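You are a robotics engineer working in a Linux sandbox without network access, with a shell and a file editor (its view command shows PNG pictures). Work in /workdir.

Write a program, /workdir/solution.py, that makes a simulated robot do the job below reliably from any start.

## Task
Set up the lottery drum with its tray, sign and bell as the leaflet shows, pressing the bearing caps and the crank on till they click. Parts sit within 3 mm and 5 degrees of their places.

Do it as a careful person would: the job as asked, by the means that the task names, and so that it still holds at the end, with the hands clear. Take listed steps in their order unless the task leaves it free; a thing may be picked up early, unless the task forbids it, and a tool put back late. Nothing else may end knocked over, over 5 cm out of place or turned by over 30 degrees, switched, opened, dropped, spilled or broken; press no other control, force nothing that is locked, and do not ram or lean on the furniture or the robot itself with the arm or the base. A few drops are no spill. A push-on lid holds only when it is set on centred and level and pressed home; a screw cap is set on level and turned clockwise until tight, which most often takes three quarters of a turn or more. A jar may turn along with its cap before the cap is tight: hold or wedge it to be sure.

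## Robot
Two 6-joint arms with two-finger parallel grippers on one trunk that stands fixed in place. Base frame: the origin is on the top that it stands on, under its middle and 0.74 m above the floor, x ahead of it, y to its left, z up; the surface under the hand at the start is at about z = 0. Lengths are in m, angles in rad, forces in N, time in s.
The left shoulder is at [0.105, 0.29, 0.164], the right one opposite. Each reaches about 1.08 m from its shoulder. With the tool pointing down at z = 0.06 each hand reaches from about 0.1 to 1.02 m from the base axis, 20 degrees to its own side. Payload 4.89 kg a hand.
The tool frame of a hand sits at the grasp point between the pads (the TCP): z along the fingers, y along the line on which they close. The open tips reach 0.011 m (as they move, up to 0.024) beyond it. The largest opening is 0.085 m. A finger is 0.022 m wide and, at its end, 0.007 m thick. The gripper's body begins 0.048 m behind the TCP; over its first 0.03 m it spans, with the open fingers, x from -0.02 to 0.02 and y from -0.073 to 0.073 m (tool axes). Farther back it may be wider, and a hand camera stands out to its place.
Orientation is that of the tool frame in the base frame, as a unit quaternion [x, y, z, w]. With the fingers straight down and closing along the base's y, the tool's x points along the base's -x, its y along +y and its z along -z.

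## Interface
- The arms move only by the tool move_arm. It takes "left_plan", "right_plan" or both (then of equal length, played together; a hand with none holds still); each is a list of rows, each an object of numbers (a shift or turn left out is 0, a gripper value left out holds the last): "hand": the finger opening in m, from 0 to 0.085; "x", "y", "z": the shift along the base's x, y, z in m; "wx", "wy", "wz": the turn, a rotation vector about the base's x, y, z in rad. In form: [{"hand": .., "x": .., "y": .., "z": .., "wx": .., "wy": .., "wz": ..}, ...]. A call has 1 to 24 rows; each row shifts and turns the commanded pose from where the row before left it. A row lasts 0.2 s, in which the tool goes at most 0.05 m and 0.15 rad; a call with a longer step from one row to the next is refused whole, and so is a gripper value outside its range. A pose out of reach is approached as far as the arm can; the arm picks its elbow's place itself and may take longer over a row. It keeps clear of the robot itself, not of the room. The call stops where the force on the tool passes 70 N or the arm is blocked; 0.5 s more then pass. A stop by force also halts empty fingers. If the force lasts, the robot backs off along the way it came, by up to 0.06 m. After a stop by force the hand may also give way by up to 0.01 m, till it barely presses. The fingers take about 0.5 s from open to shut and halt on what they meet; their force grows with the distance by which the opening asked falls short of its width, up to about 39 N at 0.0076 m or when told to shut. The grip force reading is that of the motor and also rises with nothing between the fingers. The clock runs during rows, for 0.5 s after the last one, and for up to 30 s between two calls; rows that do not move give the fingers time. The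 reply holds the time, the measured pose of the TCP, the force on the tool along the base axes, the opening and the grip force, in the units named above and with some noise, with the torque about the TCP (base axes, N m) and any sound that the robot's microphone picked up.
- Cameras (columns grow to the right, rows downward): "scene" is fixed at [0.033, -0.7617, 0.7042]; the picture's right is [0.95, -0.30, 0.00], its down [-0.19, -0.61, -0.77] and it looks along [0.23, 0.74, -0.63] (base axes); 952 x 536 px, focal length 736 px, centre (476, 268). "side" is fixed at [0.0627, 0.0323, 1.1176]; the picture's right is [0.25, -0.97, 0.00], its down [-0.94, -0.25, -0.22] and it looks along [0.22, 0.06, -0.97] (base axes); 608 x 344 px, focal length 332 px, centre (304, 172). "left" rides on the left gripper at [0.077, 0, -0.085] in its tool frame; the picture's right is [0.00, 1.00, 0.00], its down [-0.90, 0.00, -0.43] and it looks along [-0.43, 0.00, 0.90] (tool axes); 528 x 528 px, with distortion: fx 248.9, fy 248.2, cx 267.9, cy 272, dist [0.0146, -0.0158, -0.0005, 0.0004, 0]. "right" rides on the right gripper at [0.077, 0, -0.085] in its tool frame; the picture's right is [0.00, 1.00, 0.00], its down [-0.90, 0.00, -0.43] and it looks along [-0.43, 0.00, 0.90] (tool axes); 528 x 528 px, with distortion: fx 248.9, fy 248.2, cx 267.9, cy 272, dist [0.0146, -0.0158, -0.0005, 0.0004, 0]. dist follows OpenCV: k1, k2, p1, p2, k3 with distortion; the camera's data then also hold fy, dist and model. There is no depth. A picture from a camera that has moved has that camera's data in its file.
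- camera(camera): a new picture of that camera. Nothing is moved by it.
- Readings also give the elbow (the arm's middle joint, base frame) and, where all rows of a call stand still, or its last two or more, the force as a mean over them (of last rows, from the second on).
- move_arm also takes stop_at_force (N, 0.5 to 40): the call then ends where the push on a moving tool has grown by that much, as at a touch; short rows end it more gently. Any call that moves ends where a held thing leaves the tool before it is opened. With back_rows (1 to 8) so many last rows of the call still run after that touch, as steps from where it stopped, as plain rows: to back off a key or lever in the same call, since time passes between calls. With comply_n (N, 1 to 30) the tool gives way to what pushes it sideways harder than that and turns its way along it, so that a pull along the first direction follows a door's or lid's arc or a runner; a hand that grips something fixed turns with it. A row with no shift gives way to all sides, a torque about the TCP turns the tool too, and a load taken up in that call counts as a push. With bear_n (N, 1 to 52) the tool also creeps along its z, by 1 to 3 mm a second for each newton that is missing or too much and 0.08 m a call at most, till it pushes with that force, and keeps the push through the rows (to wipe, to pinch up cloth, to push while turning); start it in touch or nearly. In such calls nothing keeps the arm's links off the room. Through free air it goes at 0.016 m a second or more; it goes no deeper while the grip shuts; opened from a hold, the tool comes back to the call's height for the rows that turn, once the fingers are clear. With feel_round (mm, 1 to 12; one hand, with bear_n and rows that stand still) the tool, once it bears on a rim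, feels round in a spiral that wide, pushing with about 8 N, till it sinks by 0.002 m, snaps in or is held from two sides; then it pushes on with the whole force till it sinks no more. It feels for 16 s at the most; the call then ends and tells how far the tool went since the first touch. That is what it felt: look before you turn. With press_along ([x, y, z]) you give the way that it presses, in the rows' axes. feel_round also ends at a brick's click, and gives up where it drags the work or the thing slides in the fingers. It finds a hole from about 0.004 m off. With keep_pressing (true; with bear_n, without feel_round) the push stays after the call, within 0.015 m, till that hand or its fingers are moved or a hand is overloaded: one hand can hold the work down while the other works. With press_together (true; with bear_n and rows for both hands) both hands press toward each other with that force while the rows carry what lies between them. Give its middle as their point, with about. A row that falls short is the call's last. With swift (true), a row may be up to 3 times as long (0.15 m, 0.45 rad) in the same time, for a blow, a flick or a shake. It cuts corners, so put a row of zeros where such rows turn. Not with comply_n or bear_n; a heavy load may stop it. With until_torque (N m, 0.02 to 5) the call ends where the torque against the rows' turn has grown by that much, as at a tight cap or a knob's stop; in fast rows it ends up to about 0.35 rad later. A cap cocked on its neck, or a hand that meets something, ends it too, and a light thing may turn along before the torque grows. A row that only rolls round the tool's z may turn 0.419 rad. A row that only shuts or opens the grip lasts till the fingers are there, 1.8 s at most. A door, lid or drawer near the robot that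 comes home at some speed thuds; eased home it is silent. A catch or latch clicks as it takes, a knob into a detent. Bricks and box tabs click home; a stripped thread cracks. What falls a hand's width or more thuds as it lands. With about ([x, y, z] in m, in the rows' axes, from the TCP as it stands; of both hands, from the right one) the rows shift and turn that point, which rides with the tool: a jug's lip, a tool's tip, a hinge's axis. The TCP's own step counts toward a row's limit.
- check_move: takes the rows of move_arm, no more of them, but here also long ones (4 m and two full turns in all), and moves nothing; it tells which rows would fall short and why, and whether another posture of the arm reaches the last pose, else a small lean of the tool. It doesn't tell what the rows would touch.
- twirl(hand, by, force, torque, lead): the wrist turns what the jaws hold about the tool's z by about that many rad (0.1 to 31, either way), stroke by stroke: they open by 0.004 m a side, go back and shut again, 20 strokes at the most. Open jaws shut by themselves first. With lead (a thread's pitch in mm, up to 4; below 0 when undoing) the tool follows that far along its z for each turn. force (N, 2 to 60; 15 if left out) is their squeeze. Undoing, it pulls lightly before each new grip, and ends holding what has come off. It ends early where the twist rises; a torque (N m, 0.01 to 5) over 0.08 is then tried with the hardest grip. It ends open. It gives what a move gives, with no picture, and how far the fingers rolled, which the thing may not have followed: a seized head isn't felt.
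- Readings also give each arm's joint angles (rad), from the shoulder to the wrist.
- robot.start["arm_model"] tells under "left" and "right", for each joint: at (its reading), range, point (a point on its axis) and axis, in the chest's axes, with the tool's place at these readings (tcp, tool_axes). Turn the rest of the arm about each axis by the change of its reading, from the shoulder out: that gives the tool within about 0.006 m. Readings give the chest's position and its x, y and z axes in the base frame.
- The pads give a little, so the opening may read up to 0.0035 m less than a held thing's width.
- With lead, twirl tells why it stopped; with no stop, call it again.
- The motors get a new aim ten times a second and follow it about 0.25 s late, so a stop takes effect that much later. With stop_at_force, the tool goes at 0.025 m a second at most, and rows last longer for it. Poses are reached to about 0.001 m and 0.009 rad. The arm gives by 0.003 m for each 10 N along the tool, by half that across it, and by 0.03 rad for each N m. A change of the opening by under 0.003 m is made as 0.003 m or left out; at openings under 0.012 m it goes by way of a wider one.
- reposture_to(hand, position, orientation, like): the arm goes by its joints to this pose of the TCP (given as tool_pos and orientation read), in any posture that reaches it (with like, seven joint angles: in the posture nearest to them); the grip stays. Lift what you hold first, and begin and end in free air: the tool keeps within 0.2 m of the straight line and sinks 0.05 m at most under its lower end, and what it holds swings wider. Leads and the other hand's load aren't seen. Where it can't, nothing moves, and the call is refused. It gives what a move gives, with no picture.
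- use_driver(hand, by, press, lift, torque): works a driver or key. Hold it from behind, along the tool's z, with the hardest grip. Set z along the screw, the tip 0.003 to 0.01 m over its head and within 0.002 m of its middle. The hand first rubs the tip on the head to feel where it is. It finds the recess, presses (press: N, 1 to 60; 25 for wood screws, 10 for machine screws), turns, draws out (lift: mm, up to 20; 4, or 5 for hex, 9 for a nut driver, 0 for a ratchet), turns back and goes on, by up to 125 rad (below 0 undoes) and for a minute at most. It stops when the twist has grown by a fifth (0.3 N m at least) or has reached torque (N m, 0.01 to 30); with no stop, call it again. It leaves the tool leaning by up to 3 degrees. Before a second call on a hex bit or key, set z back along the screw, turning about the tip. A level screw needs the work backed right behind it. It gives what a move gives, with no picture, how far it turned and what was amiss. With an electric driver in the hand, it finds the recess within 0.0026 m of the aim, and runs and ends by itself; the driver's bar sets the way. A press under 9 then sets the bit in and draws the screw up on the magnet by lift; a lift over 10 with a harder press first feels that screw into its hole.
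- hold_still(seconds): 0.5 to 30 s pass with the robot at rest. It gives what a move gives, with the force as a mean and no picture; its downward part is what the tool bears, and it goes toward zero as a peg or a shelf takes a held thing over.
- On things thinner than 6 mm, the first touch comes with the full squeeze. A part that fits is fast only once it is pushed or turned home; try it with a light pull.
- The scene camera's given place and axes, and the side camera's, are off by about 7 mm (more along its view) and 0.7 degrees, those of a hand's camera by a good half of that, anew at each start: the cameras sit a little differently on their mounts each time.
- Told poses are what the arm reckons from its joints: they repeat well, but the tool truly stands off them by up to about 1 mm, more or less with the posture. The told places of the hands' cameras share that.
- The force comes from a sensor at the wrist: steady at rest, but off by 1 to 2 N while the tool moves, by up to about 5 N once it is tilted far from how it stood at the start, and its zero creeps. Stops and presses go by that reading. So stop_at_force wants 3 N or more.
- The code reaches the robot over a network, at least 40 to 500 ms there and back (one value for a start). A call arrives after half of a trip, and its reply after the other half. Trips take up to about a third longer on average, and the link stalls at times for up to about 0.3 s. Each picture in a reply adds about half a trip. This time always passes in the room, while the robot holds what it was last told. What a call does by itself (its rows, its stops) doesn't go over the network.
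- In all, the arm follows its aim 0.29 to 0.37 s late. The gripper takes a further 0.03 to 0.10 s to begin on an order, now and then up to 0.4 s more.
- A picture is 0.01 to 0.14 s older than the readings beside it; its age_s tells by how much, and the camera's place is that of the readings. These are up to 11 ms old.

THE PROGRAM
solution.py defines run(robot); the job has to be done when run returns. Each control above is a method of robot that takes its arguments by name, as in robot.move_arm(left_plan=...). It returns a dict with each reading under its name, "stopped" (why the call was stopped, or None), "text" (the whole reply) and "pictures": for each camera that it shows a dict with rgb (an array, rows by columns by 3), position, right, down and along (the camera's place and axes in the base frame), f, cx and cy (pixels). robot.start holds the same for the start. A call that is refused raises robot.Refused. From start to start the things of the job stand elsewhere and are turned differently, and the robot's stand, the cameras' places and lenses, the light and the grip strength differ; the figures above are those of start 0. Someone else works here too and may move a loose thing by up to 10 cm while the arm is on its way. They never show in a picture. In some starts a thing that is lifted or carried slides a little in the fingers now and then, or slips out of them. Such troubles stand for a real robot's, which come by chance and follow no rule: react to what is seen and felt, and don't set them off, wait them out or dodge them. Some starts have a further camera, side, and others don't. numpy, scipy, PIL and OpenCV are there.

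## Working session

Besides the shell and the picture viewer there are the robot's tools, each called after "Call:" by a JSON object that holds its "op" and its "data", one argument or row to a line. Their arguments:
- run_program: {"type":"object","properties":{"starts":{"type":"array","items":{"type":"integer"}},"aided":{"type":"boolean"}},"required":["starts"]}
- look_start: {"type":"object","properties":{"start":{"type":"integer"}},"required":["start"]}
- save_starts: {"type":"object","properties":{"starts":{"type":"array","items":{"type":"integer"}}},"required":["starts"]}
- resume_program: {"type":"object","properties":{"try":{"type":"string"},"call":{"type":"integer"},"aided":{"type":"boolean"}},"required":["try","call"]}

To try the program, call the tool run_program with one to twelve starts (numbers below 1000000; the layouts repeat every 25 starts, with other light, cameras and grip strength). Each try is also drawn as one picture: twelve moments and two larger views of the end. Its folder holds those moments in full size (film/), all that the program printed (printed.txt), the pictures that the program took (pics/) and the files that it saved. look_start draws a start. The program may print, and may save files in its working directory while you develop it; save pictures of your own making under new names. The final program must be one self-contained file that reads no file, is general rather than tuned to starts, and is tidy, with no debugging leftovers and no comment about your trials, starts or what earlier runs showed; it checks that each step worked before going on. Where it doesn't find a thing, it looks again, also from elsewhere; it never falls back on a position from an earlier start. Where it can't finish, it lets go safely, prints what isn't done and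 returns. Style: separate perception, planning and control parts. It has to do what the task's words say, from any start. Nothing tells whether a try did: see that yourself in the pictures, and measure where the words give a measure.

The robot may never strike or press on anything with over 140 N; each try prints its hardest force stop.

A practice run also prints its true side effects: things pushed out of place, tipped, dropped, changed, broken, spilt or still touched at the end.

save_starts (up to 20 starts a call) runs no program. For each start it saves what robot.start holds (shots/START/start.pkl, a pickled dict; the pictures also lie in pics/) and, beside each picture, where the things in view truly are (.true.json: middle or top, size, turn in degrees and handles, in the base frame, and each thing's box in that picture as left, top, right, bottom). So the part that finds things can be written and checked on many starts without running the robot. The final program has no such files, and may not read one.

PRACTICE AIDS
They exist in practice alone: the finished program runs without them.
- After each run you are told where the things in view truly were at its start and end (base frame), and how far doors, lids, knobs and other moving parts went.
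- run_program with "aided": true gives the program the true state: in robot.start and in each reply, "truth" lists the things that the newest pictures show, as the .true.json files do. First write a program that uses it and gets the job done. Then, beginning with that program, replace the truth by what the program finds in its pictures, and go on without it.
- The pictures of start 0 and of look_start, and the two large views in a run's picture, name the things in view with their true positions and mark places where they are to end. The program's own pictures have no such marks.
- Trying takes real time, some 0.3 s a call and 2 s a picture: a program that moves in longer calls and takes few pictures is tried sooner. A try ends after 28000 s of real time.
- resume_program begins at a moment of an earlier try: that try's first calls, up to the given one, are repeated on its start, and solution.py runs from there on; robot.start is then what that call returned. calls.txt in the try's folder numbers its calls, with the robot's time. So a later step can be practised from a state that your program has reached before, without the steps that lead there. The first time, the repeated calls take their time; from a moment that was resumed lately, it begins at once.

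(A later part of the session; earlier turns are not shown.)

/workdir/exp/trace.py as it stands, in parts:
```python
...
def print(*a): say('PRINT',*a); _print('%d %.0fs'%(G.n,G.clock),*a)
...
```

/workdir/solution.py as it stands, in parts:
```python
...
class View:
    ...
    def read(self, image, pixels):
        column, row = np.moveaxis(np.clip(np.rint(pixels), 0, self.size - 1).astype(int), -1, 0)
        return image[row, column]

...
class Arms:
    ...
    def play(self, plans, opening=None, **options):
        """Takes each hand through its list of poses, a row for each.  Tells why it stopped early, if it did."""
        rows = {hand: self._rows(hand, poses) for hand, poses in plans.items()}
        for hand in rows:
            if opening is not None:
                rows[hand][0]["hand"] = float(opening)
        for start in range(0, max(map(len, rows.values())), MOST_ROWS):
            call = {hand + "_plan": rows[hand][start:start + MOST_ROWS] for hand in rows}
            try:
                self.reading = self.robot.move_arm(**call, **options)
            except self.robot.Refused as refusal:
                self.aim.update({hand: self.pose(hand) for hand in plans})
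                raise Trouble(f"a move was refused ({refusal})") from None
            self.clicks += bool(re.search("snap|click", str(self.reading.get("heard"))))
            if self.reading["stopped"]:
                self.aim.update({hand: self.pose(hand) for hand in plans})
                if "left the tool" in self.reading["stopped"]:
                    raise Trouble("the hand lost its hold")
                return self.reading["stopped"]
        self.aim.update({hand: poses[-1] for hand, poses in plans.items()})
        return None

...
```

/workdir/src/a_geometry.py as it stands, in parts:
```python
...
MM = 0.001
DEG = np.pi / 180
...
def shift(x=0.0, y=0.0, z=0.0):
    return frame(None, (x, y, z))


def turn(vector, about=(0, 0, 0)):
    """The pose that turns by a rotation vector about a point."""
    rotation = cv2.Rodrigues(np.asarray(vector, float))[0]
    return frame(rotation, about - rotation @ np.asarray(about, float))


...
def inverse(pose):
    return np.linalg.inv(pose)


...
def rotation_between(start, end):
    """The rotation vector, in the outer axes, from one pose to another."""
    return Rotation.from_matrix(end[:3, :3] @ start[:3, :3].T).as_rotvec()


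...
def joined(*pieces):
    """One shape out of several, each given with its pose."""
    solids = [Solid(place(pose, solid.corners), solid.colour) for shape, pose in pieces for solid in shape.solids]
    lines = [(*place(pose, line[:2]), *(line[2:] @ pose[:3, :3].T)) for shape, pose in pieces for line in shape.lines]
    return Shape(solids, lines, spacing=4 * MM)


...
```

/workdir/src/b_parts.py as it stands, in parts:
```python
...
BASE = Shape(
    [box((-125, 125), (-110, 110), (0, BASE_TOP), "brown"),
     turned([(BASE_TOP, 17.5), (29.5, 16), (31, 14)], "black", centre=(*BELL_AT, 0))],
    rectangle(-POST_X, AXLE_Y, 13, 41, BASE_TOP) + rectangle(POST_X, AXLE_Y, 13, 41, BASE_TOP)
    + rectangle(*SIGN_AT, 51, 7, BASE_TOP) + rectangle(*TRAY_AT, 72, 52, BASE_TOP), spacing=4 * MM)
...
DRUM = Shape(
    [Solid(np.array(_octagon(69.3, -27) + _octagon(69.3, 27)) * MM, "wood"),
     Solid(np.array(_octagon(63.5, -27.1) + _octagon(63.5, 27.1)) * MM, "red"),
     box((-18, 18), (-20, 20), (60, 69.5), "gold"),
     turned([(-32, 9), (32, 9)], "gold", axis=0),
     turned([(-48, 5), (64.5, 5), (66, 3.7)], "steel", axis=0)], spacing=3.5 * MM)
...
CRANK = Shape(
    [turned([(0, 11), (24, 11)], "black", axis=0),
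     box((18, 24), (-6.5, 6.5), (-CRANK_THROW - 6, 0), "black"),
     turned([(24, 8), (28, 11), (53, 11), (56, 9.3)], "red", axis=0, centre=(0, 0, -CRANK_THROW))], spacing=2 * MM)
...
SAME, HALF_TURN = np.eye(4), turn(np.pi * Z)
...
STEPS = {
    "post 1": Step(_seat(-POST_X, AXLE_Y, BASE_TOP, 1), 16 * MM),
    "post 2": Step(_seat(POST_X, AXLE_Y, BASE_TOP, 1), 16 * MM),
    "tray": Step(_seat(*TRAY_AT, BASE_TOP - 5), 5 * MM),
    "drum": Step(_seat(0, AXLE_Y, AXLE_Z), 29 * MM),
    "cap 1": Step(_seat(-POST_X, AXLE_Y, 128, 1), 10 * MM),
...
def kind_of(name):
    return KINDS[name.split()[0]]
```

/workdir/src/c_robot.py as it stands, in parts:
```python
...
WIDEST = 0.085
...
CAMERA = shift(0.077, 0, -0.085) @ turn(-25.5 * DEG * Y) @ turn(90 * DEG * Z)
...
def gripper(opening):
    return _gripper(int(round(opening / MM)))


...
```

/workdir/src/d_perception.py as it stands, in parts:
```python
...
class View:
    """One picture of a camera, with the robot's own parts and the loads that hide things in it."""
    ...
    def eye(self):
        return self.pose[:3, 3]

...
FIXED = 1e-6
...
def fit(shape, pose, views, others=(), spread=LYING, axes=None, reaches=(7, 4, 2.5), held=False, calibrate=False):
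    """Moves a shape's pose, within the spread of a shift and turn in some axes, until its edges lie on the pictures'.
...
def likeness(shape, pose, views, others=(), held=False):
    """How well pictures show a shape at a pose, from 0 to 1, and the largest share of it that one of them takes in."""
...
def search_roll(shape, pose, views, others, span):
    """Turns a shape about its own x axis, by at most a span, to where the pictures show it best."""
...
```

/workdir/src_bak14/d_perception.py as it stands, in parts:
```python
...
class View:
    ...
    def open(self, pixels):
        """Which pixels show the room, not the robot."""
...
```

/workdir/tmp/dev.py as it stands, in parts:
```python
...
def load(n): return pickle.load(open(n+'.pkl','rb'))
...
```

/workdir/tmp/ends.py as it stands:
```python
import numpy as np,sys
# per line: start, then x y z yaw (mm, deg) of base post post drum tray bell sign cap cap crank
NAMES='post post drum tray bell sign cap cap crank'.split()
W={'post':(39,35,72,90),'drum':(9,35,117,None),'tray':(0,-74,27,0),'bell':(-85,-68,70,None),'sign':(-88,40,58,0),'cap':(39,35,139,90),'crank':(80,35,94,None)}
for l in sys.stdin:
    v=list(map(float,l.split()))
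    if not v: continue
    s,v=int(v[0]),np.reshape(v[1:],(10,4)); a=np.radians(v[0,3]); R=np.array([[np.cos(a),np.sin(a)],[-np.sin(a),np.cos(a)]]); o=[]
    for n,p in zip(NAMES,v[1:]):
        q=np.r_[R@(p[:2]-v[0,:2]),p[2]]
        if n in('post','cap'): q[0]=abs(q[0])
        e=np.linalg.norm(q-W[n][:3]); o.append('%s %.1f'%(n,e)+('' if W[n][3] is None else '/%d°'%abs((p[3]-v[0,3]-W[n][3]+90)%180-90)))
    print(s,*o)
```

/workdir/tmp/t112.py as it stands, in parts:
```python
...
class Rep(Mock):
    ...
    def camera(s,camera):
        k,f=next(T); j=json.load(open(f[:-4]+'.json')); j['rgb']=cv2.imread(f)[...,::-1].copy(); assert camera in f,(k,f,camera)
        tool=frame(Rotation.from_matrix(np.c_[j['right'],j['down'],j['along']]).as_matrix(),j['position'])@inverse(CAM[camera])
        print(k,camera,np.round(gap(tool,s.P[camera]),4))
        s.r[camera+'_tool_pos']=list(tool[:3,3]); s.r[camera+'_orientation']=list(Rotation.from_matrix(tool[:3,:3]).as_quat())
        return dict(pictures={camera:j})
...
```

View /workdir/tmp/o.png

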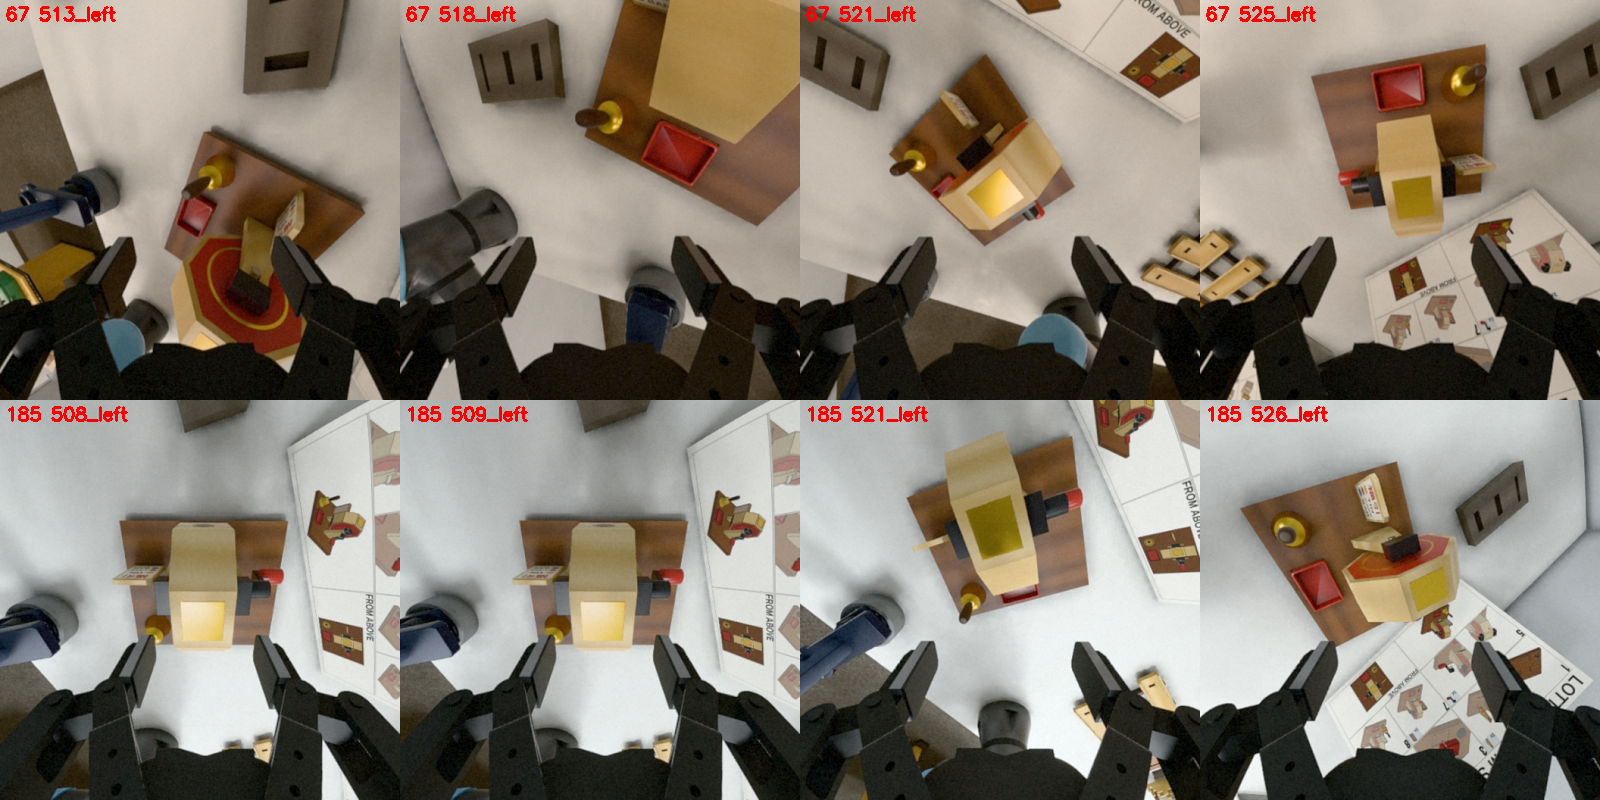

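View /workdir/tmp/o2.png

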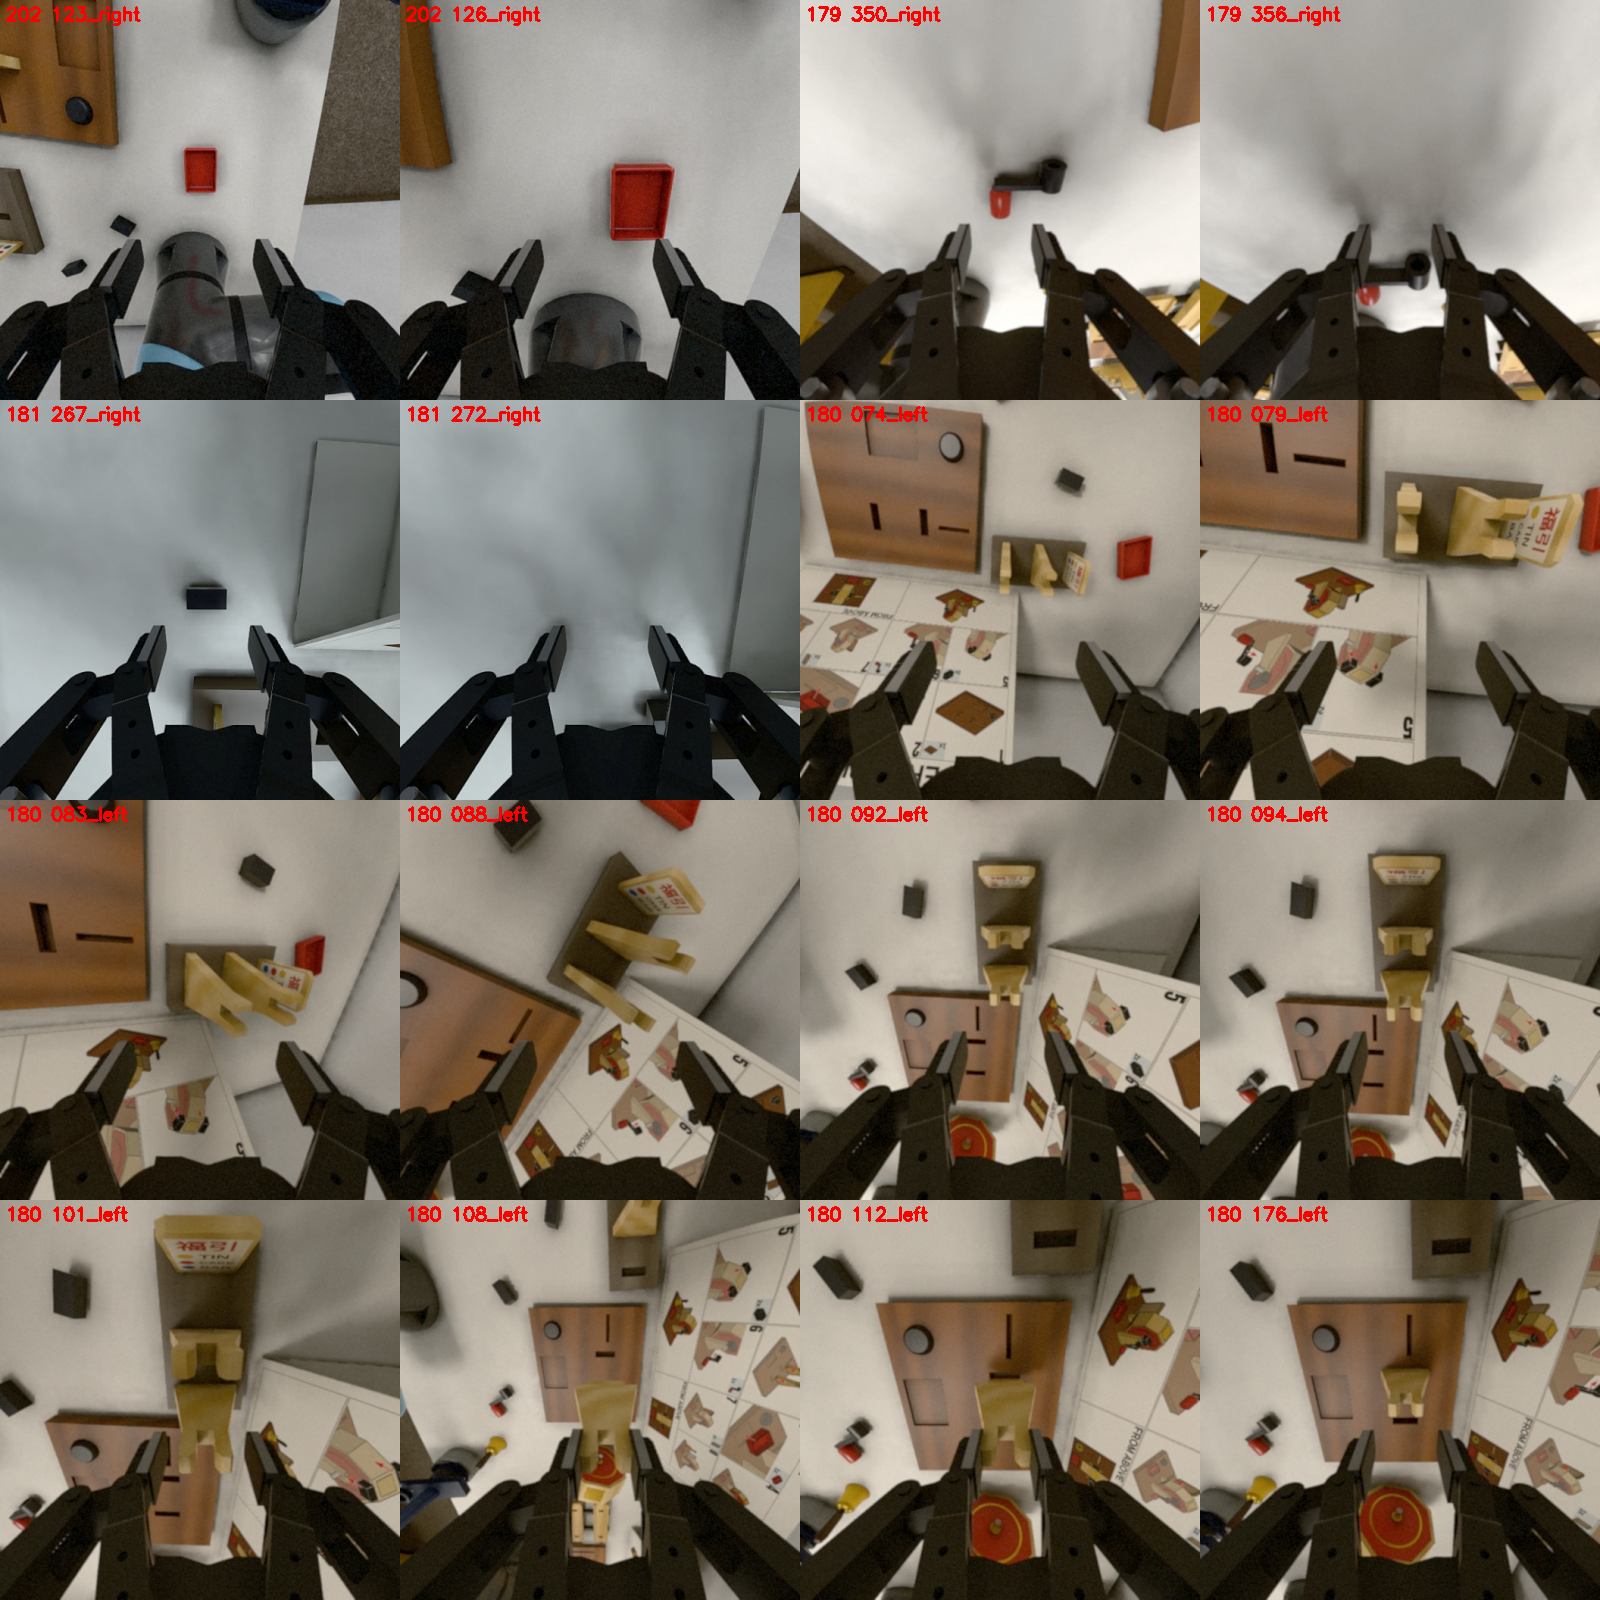

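```bash
cd /workdir && sed -n 88,182p runs/047_start180/calls.txt | sed 's/move_arm/m/; s/ s / /' | tr '\n' ';'; grep -n "^PECKS" -A4 solution.py; grep -n '"post' -A2 src/b_parts.py; grep -n "^POST" -A7 src/b_parts.py; python - <<'EOF'
import cv2,numpy as np,json
t=[]
for f in ['101_left','108_left','112_left','176_left','180_left','182_left','188_left','195_left']:
    im=cv2.imread(f'runs/047_start180/pics/{f}.png')[130:430,118:418]; im=cv2.resize(im,(400,400)); im=(255*(im/255)**0.7).astype(np.uint8); cv2.putText(im,f,(5,20),0,0.6,(0,0,255),2); t.append(im)
    j=json.load(open(f'runs/047_start180/pics/{f}.json')); print(f,j['position'])
cv2.imwrite('tmp/o.png',np.vstack([np.hstack(t[i:i+4]) for i in range(0,8,4)]))
EOF
```

```text
88 171.5 m;89 171.6 camera;90 178.1 m;91 180.7 m;92 180.8 camera;93 183.9 m;94 185.3 m;95 186.4 m;96 187.7 m;97 188.9 m;98 193.3 m;99 195.3 m;100 196.5 m;101 197.7 m;102 198.9 m;103 203.2 m;104 205.2 m;105 206.4 m;106 207.6 m;107 208.8 m;108 213.2 m;109 215.2 m;110 216.4 m;111 217.7 m;112 218.8 m;113 223.2 m;114 225.2 m;115 226.4 m;116 227.5 m;117 228.8 m;118 233.0 m;119 235.0 m;120 236.2 m;121 237.4 m;122 238.6 m;123 243.0 m;124 245.0 m;125 246.2 m;126 247.3 m;127 248.5 m;128 252.7 m;129 254.7 m;130 255.9 m;131 257.1 m;132 258.3 m;133 262.6 m;134 264.6 m;135 268.9 m;136 270.9 m;137 272.1 m;138 273.3 m;139 274.4 m;140 276.6 m;141 278.2 m;142 279.4 m;143 280.6 m;144 281.8 m;145 286.1 m;146 287.5 m;147 289.7 m;148 289.8 camera;149 290.6 check_move;150 295.4 m;151 295.5 camera;152 298.8 m;153 298.9 camera;154 300.8 m;155 303.4 m;156 304.6 m;157 305.8 m;158 307.0 m;159 307.2 camera;160 309.1 m;161 310.3 m;162 312.1 m;163 312.4 check_move;164 315.8 m;165 315.9 camera;166 322.2 m;167 324.8 m;168 324.9 camera;169 327.6 m;170 329.1 m;171 330.2 m;172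 331.4 m;173 332.6 m;174 337.6 m;175 339.0 m;176 341.0 m;177 341.1 camera;178 342.0 check_move;179 345.6 m;180 345.8 camera;181 351.6 m;182 353.4 m;2361:PECKS = [np.sqrt(k / 56) * np.array([2.9 * np.cos(2.4 * k), 2.0 * np.sin(2.4 * k)]) * MM for k in range(56)]
2362-CRANK_PECKS = np.array([(0, 0), (0, 2.5), (2.5, 0), (0, -2.5), (-2.5, 0),
2363-                        (0, 5), (2.5, 2.5), (-2.5, 2.5), (0, 7.5)]) * MM
2364-
2365-
44:RACK_PLACES = {"post 1": shift(0, -RACK_PITCH * MM, RACK_TOP * MM), "post 2": shift(0, 0, RACK_TOP * MM),
45-               "sign": shift(0, RACK_PITCH * MM, RACK_TOP * MM)}
46-FULL_RACK = joined((RACK, np.eye(4)), *zip((POST, POST, SIGN), RACK_PLACES.values()))
--
103:    "post": Kind(POST, [SAME, HALF_TURN], _resting(POST, *SIX_SIDES[:3]),
104-                 [Grip((0, 0, 94), Y, 12, (20,), 0), Grip((0, 0, 100), X, 30, (8, 4, 1), 0.5),
105-                  Grip((0, 0, 96), X, 30, (-2, -5), 1.25)],
--
165:    "post 1": Step(_seat(-POST_X, AXLE_Y, BASE_TOP, 1), 16 * MM),
166:    "post 2": Step(_seat(POST_X, AXLE_Y, BASE_TOP, 1), 16 * MM),
167-    "tray": Step(_seat(*TRAY_AT, BASE_TOP - 5), 5 * MM),
168-    "drum": Step(_seat(0, AXLE_Y, AXLE_Z), 29 * MM),
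7:POST_X, AXLE_Y, AXLE_Z = 39.0, 35.0, 117.0
8:POST_HEIGHT = 116.0
9-SIGN_AT, TRAY_AT, BELL_AT = (-88.0, 40.0), (0.0, -74.0), (-85.0, -68.0)
10-RACK_TOP, RACK_PITCH = 24.0, 55.0
11-CRANK_THROW = 46.0
12-
13-
14-def _octagon(apothem, x):
15-    radius = apothem / np.cos(22.5 * DEG)
--
30:POST = Shape(
31-    [plate([(-34, 0), (34, 0), (15, 91), (-15, 91)], 12, "wood"),
32-     plate([(-20, -16), (20, -16), (20, 0), (-20, 0)], 12, "wood")]
33-    + [plate([(5.5 * s, 91), (15 * s, 91), (15 * s, 114.5), (13.5 * s, POST_HEIGHT), (7.5 * s, POST_HEIGHT),
34-              (5.5 * s, 113)], 12, "wood") for s in (-1, 1)])
35-SIGN = Shape(
36-    [plate([(-25, -14), (25, -14), (25, 81), (20, 86), (-20, 86), (-25, 81)], 6, "card")],
37-    [edge for s in (-1, 1)
101_left [0.5115, 0.4683, 0.2246]
108_left [0.4511, 0.3339, 0.4247]
112_left [0.4517, 0.3334, 0.2667]
176_left [0.4502, 0.3336, 0.288]
180_left [0.4331, 0.4521, 0.3181]
182_left [0.4332, 0.4517, 0.2671]
188_left [0.4343, 0.4517, 0.2078]
195_left [0.357, 0.1879, 0.407]
```

View /workdir/tmp/o.png

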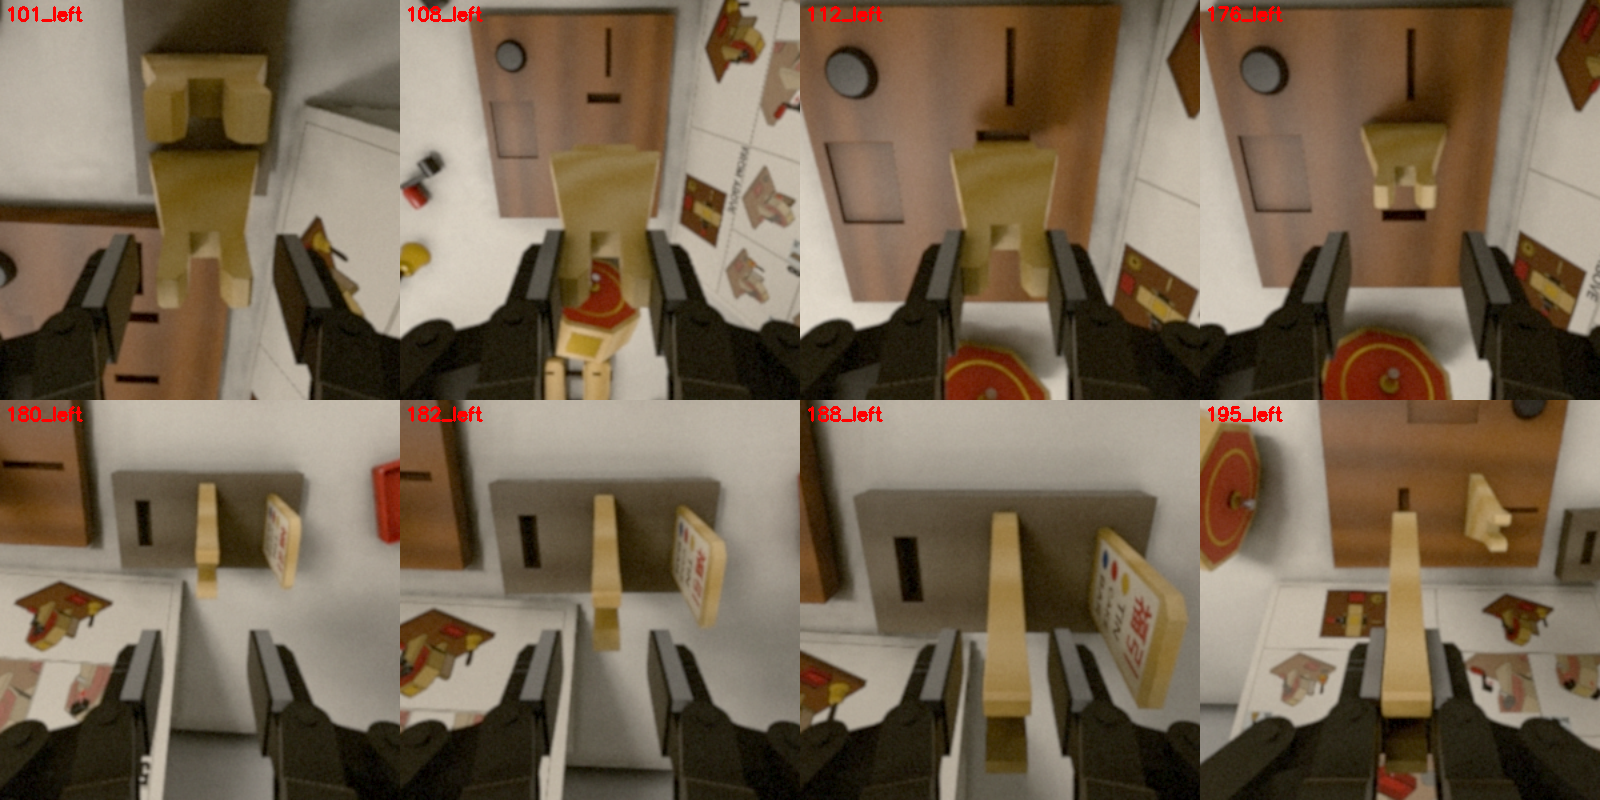

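```bash
cd /workdir && sed -n 46,66p runs/047_start180/calls.txt | sed 's/move_arm/m/; s/ s / /' | tr '\n' ';'; python - <<'EOF'
import cv2,numpy as np
t=[]
for f in ['056_left','064_left','074_left']:
    im=cv2.resize(cv2.imread(f'runs/047_start180/pics/{f}.png'),(400,400),interpolation=cv2.INTER_AREA); cv2.putText(im,f,(5,20),0,0.6,(0,0,255),2); t.append(im)
cv2.imwrite('tmp/o.png',np.hstack(t))
EOF
```

```text
46 100.1 m;47 102.7 m;48 103.9 m;49 105.1 m;50 106.3 m;51 106.5 camera;52 108.0 m;53 109.1 m;54 111.0 m;55 111.2 check_move;56 113.0 m;57 114.1 m;58 114.4 check_move;59 115.5 m;60 115.6 camera;61 117.1 check_move;62 118.5 m;63 122.0 m;64 122.2 camera;65 122.6 check_move;66 124.4 m;
```

View /workdir/tmp/o.png

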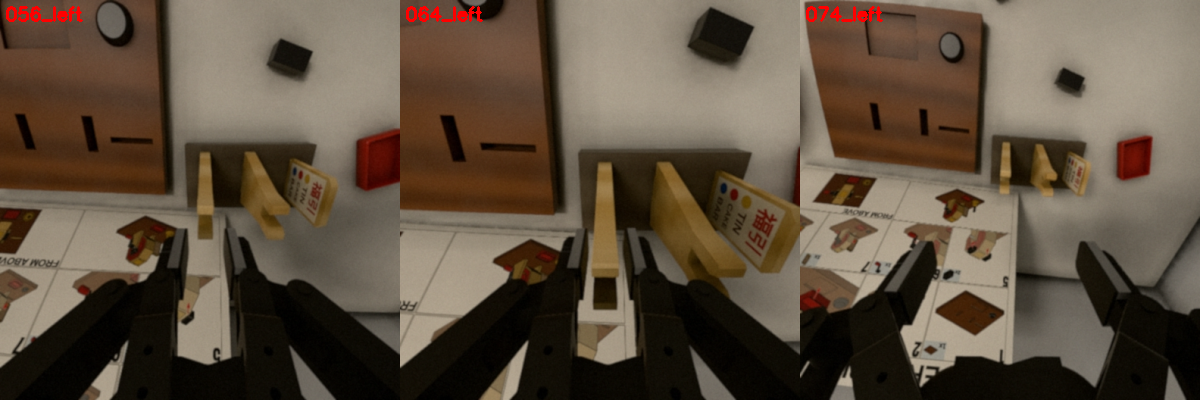

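Call:
{"op": "run_program", "data": {
  "starts": [146]
}}

```text
start 146: the program ran to its end; ended at 1676 s after 742 calls; force stops 0; side effects: none; picture: runs/048_start146/film.png
truly, at the start (base frame, m): lottery drum base middle [0.217, -0.074, 0.016], turned -22.0 degrees; drum post middle [0.362, 0.161, 0.074], turned -11.0 degrees; drum post middle [0.352, 0.107, 0.074], turned -11.0 degrees; lottery drum middle [0.284, -0.336, 0.069], turned 83.0 degrees; ball tray middle [0.212, 0.275, 0.01], turned -81.0 degrees; hand bell middle [0.014, -0.308, 0.048], turned 51.0 degrees; prize sign middle [0.372, 0.215, 0.06], turned -11.0 degrees; bearing cap middle [-0.043, 0.089, 0.011], turned 32.0 degrees; bearing cap middle [0.27, 0.178, 0.011], turned 89.0 degrees; drum crank middle [0.146, -0.293, 0.011], turned -165.0 degrees; post rack middle [0.362, 0.161, 0.012], turned -101.0 degrees; lottery drum leaflet middle [0.51, -0.109, 0.133], turned -95.0 degrees; stand shelf middle [0.263, -0.622, 0.021], turned -96.0 degrees; stand shelf middle [0.178, -0.613, 0.021], turned -96.0 degrees; shelf rest middle [0.178, -0.613, 0.007], turned -96.0 degrees
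truly, at the end (base frame, m): lottery drum base middle [0.217, -0.074, 0.016], turned -22.0 degrees; drum post middle [0.266, -0.056, 0.072], turned 68.0 degrees; drum post middle [0.193, -0.026, 0.072], turned 68.0 degrees; lottery drum middle [0.238, -0.045, 0.117], turned 69.0 degrees; ball tray middle [0.189, -0.142, 0.027], turned -22.0 degrees; hand bell middle [0.112, -0.104, 0.07], turned 29.0 degrees; prize sign middle [0.151, -0.003, 0.058], turned -22.0 degrees; bearing cap middle [0.266, -0.056, 0.139], turned -113.0 degrees; bearing cap middle [0.193, -0.026, 0.139], turned -112.0 degrees; drum crank middle [0.303, -0.073, 0.094], turned -113.0 degrees
room for the arms: the bell is not where it was.
crank: the hand lost its hold.
The crank slipped out of the left hand.
The lottery drum is set up.
```

```bash
cd /workdir && md5sum solution.py runs/048_start146/solution.py && echo "146 217 -74 16 -22  266 -56 72 68  193 -26 72 68  238 -45 117 69  189 -142 27 -22  112 -104 70 29  151 -3 58 -22  266 -56 139 -113  193 -26 139 -112  303 -73 94 -113" | tee tmp/e48.txt | python tmp/ends.py; python - <<'EOF'
import numpy as np
v=np.reshape(list(map(float,open('/workdir/tmp/e48.txt').read().split()))[1:],(10,4)); a=np.radians(v[0,3]); P=v[:,:2]@np.array([[np.cos(a),np.sin(a)],[-np.sin(a),np.cos(a)]]).T
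print('along axle %.1f'%(P[9,0]-P[3,0]),'roll ≈ %.1f°'%np.degrees(np.arcsin((P[9,1]-P[[1,2,3],1].mean())/23)))
EOF
grep -v "is set up" runs/04[578]_start*/printed.txt
```

```text
8ae1251a55ec86bb63e07861ee5a6a07  solution.py
8ae1251a55ec86bb63e07861ee5a6a07  runs/048_start146/solution.py
146 post 0.3/0° post 1.3/0° drum 0.5 tray 0.7/0° bell 1.4 sign 1.1/0° cap 0.3/1° cap 1.3/0° crank 2.0
along axle 70.8 roll ≈ -4.9°
runs/045_start183/printed.txt:cap 1: the left hand was stopped on its way down.
runs/045_start184/printed.txt:tray: it is not between the fingers.
runs/045_start49/printed.txt:crank: it is not between the fingers.
runs/045_start63/printed.txt:cap 2: the cap 2 is not where it was.
runs/045_start73/printed.txt:bell: the bell is not where it was.
runs/047_start179/printed.txt:crank: it is not between the fingers.
runs/047_start180/printed.txt:post 1: the hand lost its hold.
runs/047_start180/printed.txt:The post 1 slipped out of the left hand.
runs/047_start181/printed.txt:cap 2: it is not between the fingers.
runs/047_start202/printed.txt:tray: the tray is not where it was.
runs/048_start146/printed.txt:room for the arms: the bell is not where it was.
runs/048_start146/printed.txt:crank: the hand lost its hold.
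runs/048_start146/printed.txt:The crank slipped out of the left hand.
```

View /workdir/runs/048_start146/film.png

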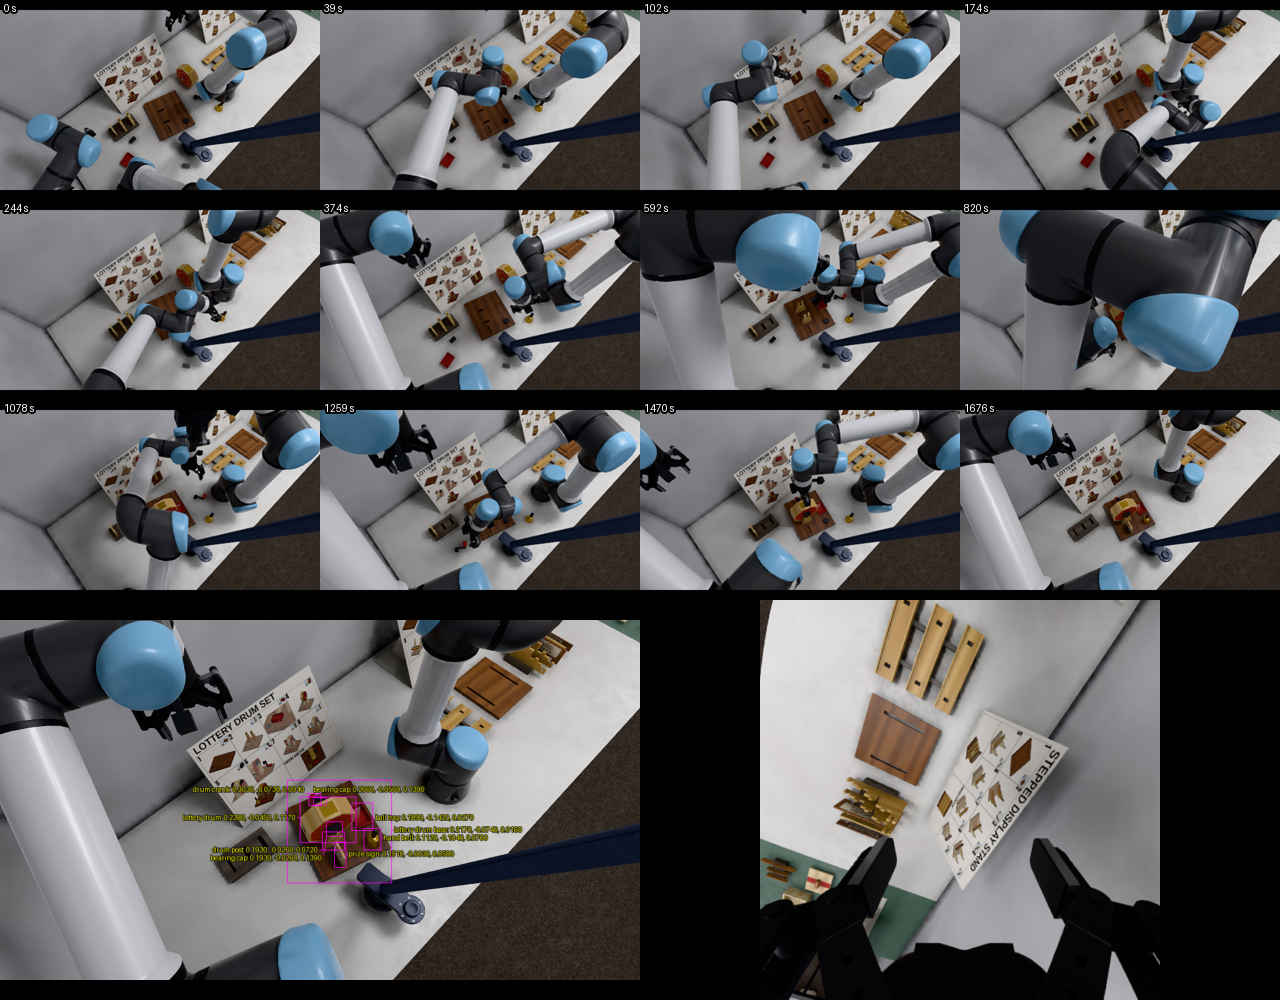

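```bash
cd /workdir && cmp solution.py solution_v4.py && tail -1 runs/048_start146/calls.txt && cat > solution.py <<'EOF'
def run(robot):
    for thing in robot.camera(camera="scene")["truth"]:
        if isinstance(thing, dict) and "centre" in thing:
            print(thing["name"], thing["centre"], "tilt", thing["tilt"])
EOF
```

```text
742 1675.6 s move_arm
```

Call:
{"op": "resume_program", "data": {
  "try": "048_start146",
  "call": 742,
  "aided": true
}}

```text
start 146: the program ran to its end; ended at 1676 s after 1 calls; force stops 0; side effects: none; picture: runs/049_start146/film.png
truly, at the start (base frame, m): lottery drum base middle [0.217, -0.074, 0.016], turned -22.0 degrees; drum post middle [0.362, 0.161, 0.074], turned -11.0 degrees; drum post middle [0.352, 0.107, 0.074], turned -11.0 degrees; lottery drum middle [0.284, -0.336, 0.069], turned 83.0 degrees; ball tray middle [0.212, 0.275, 0.01], turned -81.0 degrees; hand bell middle [0.014, -0.308, 0.048], turned 51.0 degrees; prize sign middle [0.372, 0.215, 0.06], turned -11.0 degrees; bearing cap middle [-0.043, 0.089, 0.011], turned 32.0 degrees; bearing cap middle [0.27, 0.178, 0.011], turned 89.0 degrees; drum crank middle [0.146, -0.293, 0.011], turned -165.0 degrees; post rack middle [0.362, 0.161, 0.012], turned -101.0 degrees; lottery drum leaflet middle [0.51, -0.109, 0.133], turned -95.0 degrees; stand shelf middle [0.263, -0.622, 0.021], turned -96.0 degrees; stand shelf middle [0.178, -0.613, 0.021], turned -96.0 degrees; shelf rest middle [0.178, -0.613, 0.007], turned -96.0 degrees
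truly, at the end (base frame, m): lottery drum base middle [0.217, -0.074, 0.016], turned -22.0 degrees; drum post middle [0.266, -0.056, 0.072], turned 68.0 degrees; drum post middle [0.193, -0.026, 0.072], turned 68.0 degrees; lottery drum middle [0.238, -0.045, 0.117], turned 69.0 degrees; ball tray middle [0.189, -0.142, 0.027], turned -22.0 degrees; hand bell middle [0.112, -0.104, 0.07], turned 29.0 degrees; prize sign middle [0.151, -0.003, 0.058], turned -22.0 degrees; bearing cap middle [0.266, -0.056, 0.139], turned -113.0 degrees; bearing cap middle [0.193, -0.026, 0.139], turned -112.0 degrees; drum crank middle [0.303, -0.073, 0.094], turned -113.0 degrees
lottery drum base [0.217, -0.074, 0.016] tilt 0
drum post [0.266, -0.056, 0.072] tilt 0
drum post [0.193, -0.026, 0.072] tilt 0
lottery drum [0.238, -0.045, 0.117] tilt 90
ball tray [0.189, -0.142, 0.027] tilt 0
hand bell [0.112, -0.104, 0.07] tilt 0
prize sign [0.151, -0.003, 0.058] tilt 0
bearing cap [0.266, -0.056, 0.139] tilt 0
bearing cap [0.193, -0.026, 0.139] tilt 0
drum crank [0.303, -0.073, 0.094] tilt 90
```

```bash
cd /workdir && cp solution_v4.py solution.py && md5sum solution.py runs/048_start146/solution.py && python -c "import solution; print(solution.run)"
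```

```text
8ae1251a55ec86bb63e07861ee5a6a07  solution.py
8ae1251a55ec86bb63e07861ee5a6a07  runs/048_start146/solution.py
<function run at 0x7fa0799a72e0>
```

```bash
cd /workdir && grep -n "^class View" -A22 solution.py; grep -n "^def fit" -A4 solution.py; grep -n "^def search_roll" -A12 solution.py; grep -n "^LYING\|^SEATED\|^FIXED\|^FREE\|^LOOSE\|^TUMBLED" solution.py; ls runs/048_start146/pics/*.png | tail -5; tail -22 runs/048_start146/calls.txt | tr '\n' ';'; grep -n "def turn_drum" -A32 solution.py
```

```text
553:class View:
554-    """One picture of a camera, with the robot's own parts and the loads that hide things in it."""
555-
556-    def __init__(self, picture, tool, mount, bodies, balls, loads=()):
557-        axes = Rotation.from_matrix(np.c_[picture["right"], picture["down"], picture["along"]]).as_matrix()
558-        self.told, self.tool, self.mount = frame(axes, picture["position"]), tool, mount
559-        self.focal = np.array([picture["f"], picture.get("fy", picture["f"])])
560-        self.middle = np.array([picture["cx"], picture["cy"]])
561-        self.lens = np.array(picture.get("dist", np.zeros(5)), float)
562-        self.light = (picture["rgb"].astype(np.float32) / 255) ** 2.2
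563-        self.tones = _tones(self.light)
564-        self.size = np.array(self.light.shape[1::-1])
565-        self.bodies, self.balls, self.loads = bodies, balls, loads
566-        self._maps, self._blocked = {}, None
567-
568-    @property
569-    def pose(self):
570-        return self.told @ self.mount
571-
572-    @property
573-    def eye(self):
574-        return self.pose[:3, 3]
575-
721:def fit(shape, pose, views, others=(), spread=LYING, axes=None, reaches=(7, 4, 2.5), held=False, calibrate=False):
722-    """Moves a shape's pose, within the spread of a shift and turn in some axes, until its edges lie on the pictures'.
723-
724-    With calibrate, the mount of the views' camera is corrected as well.
725-    """
1066:def search_roll(shape, pose, views, others, span):
1067-    """Turns a shape about its own x axis, by at most a span, to where the pictures show it best."""
1068-    spread = np.array([0.7 * MM, 0.5 * MM, 0.3 * MM, 8 * DEG, 0.2 * DEG, 0.3 * DEG])
1069-    found = []
1070-    for angle in np.linspace(-span, span, 1 + 2 * int(span / (9 * DEG))):
1071-        rolled = fit(shape, pose @ turn(angle * X), views, others, spread, axes=pose)
1072-        found.append((likeness(shape, rolled, views, others)[0], rolled))
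1073-    return max(found, key=first)
1074-
1075-
1076-def hatch_contrasts(pose, views):
1077-    """For each face of the drum's rim: how much yellower than its borders its middle is seen to be."""
1078-    contrasts = np.zeros(len(DRUM_FACES))
712:FIXED = 1e-6
713:LYING = np.array([15 * MM, 15 * MM, FIXED, FIXED, FIXED, 12 * DEG])
715:SEATED = np.array([1.5 * MM] * 3 + [1.5 * DEG] * 3)
runs/048_start146/pics/778_left.png
runs/048_start146/pics/782_left.png
runs/048_start146/pics/783_left.png
runs/048_start146/pics/794_left.png
runs/048_start146/pics/797_left.png
721 1635.9 s camera;722 1637.3 s check_move;723 1643.1 s move_arm;724 1644.3 s move_arm;725 1644.5 s camera;726 1645.2 s camera;727 1648.7 s move_arm;728 1650.0 s move_arm;729 1651.4 s move_arm;730 1652.8 s move_arm;731 1655.0 s move_arm;732 1659.2 s move_arm;733 1660.8 s move_arm;734 1662.9 s move_arm;735 1663.4 s check_move;736 1664.8 s move_arm;737 1665.1 s camera;738 1665.7 s check_move;739 1670.5 s move_arm;740 1670.8 s camera;741 1672.7 s check_move;742 1675.6 s move_arm;2589:    def turn_drum(self, goal, span, tolerance):
2590-        """Turns the mounted drum by its faces to an angle, from within a span of where it was."""
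2591-        arms, scene, opening = self.arms, self.scene, DRUM_GRIP.width * MM + RELEASE_GAP
2592-        for _ in range(8):
2593-            missing = wrap(goal - self.lookout.drum_roll(span))
2594-            if abs(missing) < tolerance:
2595-                return
2596-            stroke = plan_stroke(self.pilot.spaces(*scene.group("drum")), scene.seat("drum"), missing)
2597-            if stroke is None:
2598-                return
2599-            hand, span = stroke.hand, 45 * DEG if "crank" in scene.group("drum") else 20 * DEG
2600-            self.pilot.make_way(hand, *stroke.poses[::8])
2601-            self._approach(hand, backed_off(stroke.poses[0], STAND_OFF), opening)
2602-            try:
2603-                if not arms.feel(hand, stroke.poses[0], 5, 0.005):
2604-                    arms.settle(hand, stroke.poses[0])
2605-                    arms.set_fingers(hand, 0)
2606-                    start = arms.pose(hand)
2607-                    arms.play({hand: stroke.poses[1:]}, stop_at_force=20)
2608-                    scene.move("drum", arms.pose(hand) @ inverse(start) @ scene.poses["drum"])
2609-            finally:
2610-                self._leave(hand, opening)
2611-
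2612-
2613-# =============================================================================
2614-# The job
2615-# =============================================================================
2616-
2617-ATTEMPTS = 8
2618-CRANK_ROLLS = np.array([81, -81, 99, -99, 63, -63, 117, -117]) * DEG  # turns at which the drum lies still on its posts
2619-
2620-
2621-class Job:
```

```bash
cd /workdir && cat > tmp/t121.py <<'EOF'
import sys,json,glob; sys.path.insert(0,'/workdir')
from solution import *
def roll(d,x,y,yaw):
    B=shift(x*MM,y*MM)@turn(yaw*DEG*Z); out=[]
    for f in sorted(glob.glob(d+'/pics/*.png'))[-2:]:
        j=json.load(open(f[:-4]+'.json')); j['rgb']=cv2.imread(f)[:,:,::-1]
        v=View(j,None,np.eye(4),[],(np.zeros((1,3))-5,np.array([.01])))
        v.tool=v.told@inverse(CAMERA); v.bodies=[(gripper(WIDEST),v.tool)]
        parts=lambda b,skip=():[(kind_of(n).shape,b@STEPS[n].seat) for n in STEPS if n not in skip]
        b=fit(BASE,B,[v],parts(B),np.array([6*MM]*3+[0.5*DEG]*3),reaches=(14,10,6,3,2.5))
        seat=b@STEPS['drum'].seat; whole=joined((DRUM,SAME),(CRANK,inverse(STEPS['drum'].seat)@STEPS['crank'].seat))
        s,p=search_roll(whole,seat,[v],parts(b,('drum','crank'))+[(BASE,b)],18*DEG)
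        out.append('%.1f° (base %.2f drum %.2f)'%(rotation_between(SAME,inverse(seat)@p)[0]/DEG,likeness(BASE,b,[v],parts(b))[0],s))
    print(d,*out)
roll('runs/048_start146',217,-74,-22); roll('runs/047_start180',402,223,-96.5); roll('runs/045_start62',357,19,10); roll('runs/047_start70',327,193,-178)
EOF
timeout 200 python -u tmp/t121.py; md5sum solution.py
```

```text
runs/048_start146 -3.7° (base 0.88 drum 0.61) 2.5° (base 0.85 drum 0.82)
runs/047_start180 -0.3° (base 0.81 drum 0.69) 2.6° (base 0.94 drum 0.79)
runs/045_start62 1.1° (base 0.91 drum 0.88) -2.0° (base 0.64 drum 0.50)
runs/047_start70 -1.3° (base 0.94 drum 0.82) -1.1° (base 0.79 drum 0.79)
8ae1251a55ec86bb63e07861ee5a6a07  solution.py
```

```bash
cd /workdir && cat > tmp/t122.py <<'EOF'
import sys,json,glob; sys.path.insert(0,'/workdir')
from solution import *
def roll(d,x,y,yaw):
    B=shift(x*MM,y*MM)@turn(yaw*DEG*Z); views=[]
    parts=lambda skip=():[(kind_of(n).shape,B@STEPS[n].seat) for n in STEPS if n not in skip]
    for f in sorted(glob.glob(d+'/pics/*.png'))[-2:]:
        j=json.load(open(f[:-4]+'.json')); j['rgb']=cv2.imread(f)[:,:,::-1]
        def view(told=None):
            v=View(j,None,np.eye(4),[],(np.zeros((1,3))-5,np.array([.01])))
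            if told is not None: v.told=told
            v.tool=v.told@inverse(CAMERA); v.bodies=[(gripper(WIDEST),v.tool)]; return v
        v=view(); b=fit(BASE,B,[v],parts(),np.array([6*MM]*3+[0.5*DEG]*3),reaches=(14,10,6,3,2.5)); views.append(view(B@inverse(b)@v.told))
    seat=B@STEPS['drum'].seat; whole=joined((DRUM,SAME),(CRANK,inverse(STEPS['drum'].seat)@STEPS['crank'].seat)); others=parts(('drum','crank'))+[(BASE,B)]
    s,p=search_roll(whole,seat,views,others,18*DEG)
    print(d,'%.1f° (%.2f)'%(rotation_between(SAME,inverse(seat)@p)[0]/DEG,s),' '.join('%d:%.2f'%(a,likeness(whole,fit(whole,seat@turn(a*DEG*X),views,others,np.array([1.5*MM,.3*MM,.3*MM,FIXED,FIXED,FIXED]),axes=seat),views,others)[0]) for a in range(-6,7)))
roll('runs/048_start146',217,-74,-22); roll('runs/047_start180',402,223,-96.5); roll('runs/045_start62',357,19,10); roll('runs/047_start70',327,193,-178)
EOF
timeout 250 python -u tmp/t122.py; cmp solution.py runs/048_start146/solution.py && echo same
```

```text
runs/048_start146 2.5° (0.69) -6:0.60 -5:0.63 -4:0.63 -3:0.63 -2:0.63 -1:0.63 0:0.63 1:0.64 2:0.68 3:0.67 4:0.61 5:0.59 6:0.57
runs/047_start180 1.5° (0.69) -6:0.53 -5:0.55 -4:0.58 -3:0.60 -2:0.64 -1:0.67 0:0.69 1:0.68 2:0.67 3:0.69 4:0.64 5:0.60 6:0.57
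runs/045_start62 1.0° (0.67) -6:0.55 -5:0.57 -4:0.58 -3:0.58 -2:0.60 -1:0.60 0:0.64 1:0.66 2:0.63 3:0.60 4:0.57 5:0.55 6:0.53
runs/047_start70 -1.3° (0.70) -6:0.47 -5:0.49 -4:0.52 -3:0.54 -2:0.60 -1:0.67 0:0.65 1:0.61 2:0.57 3:0.54 4:0.52 5:0.51 6:0.51
same
```

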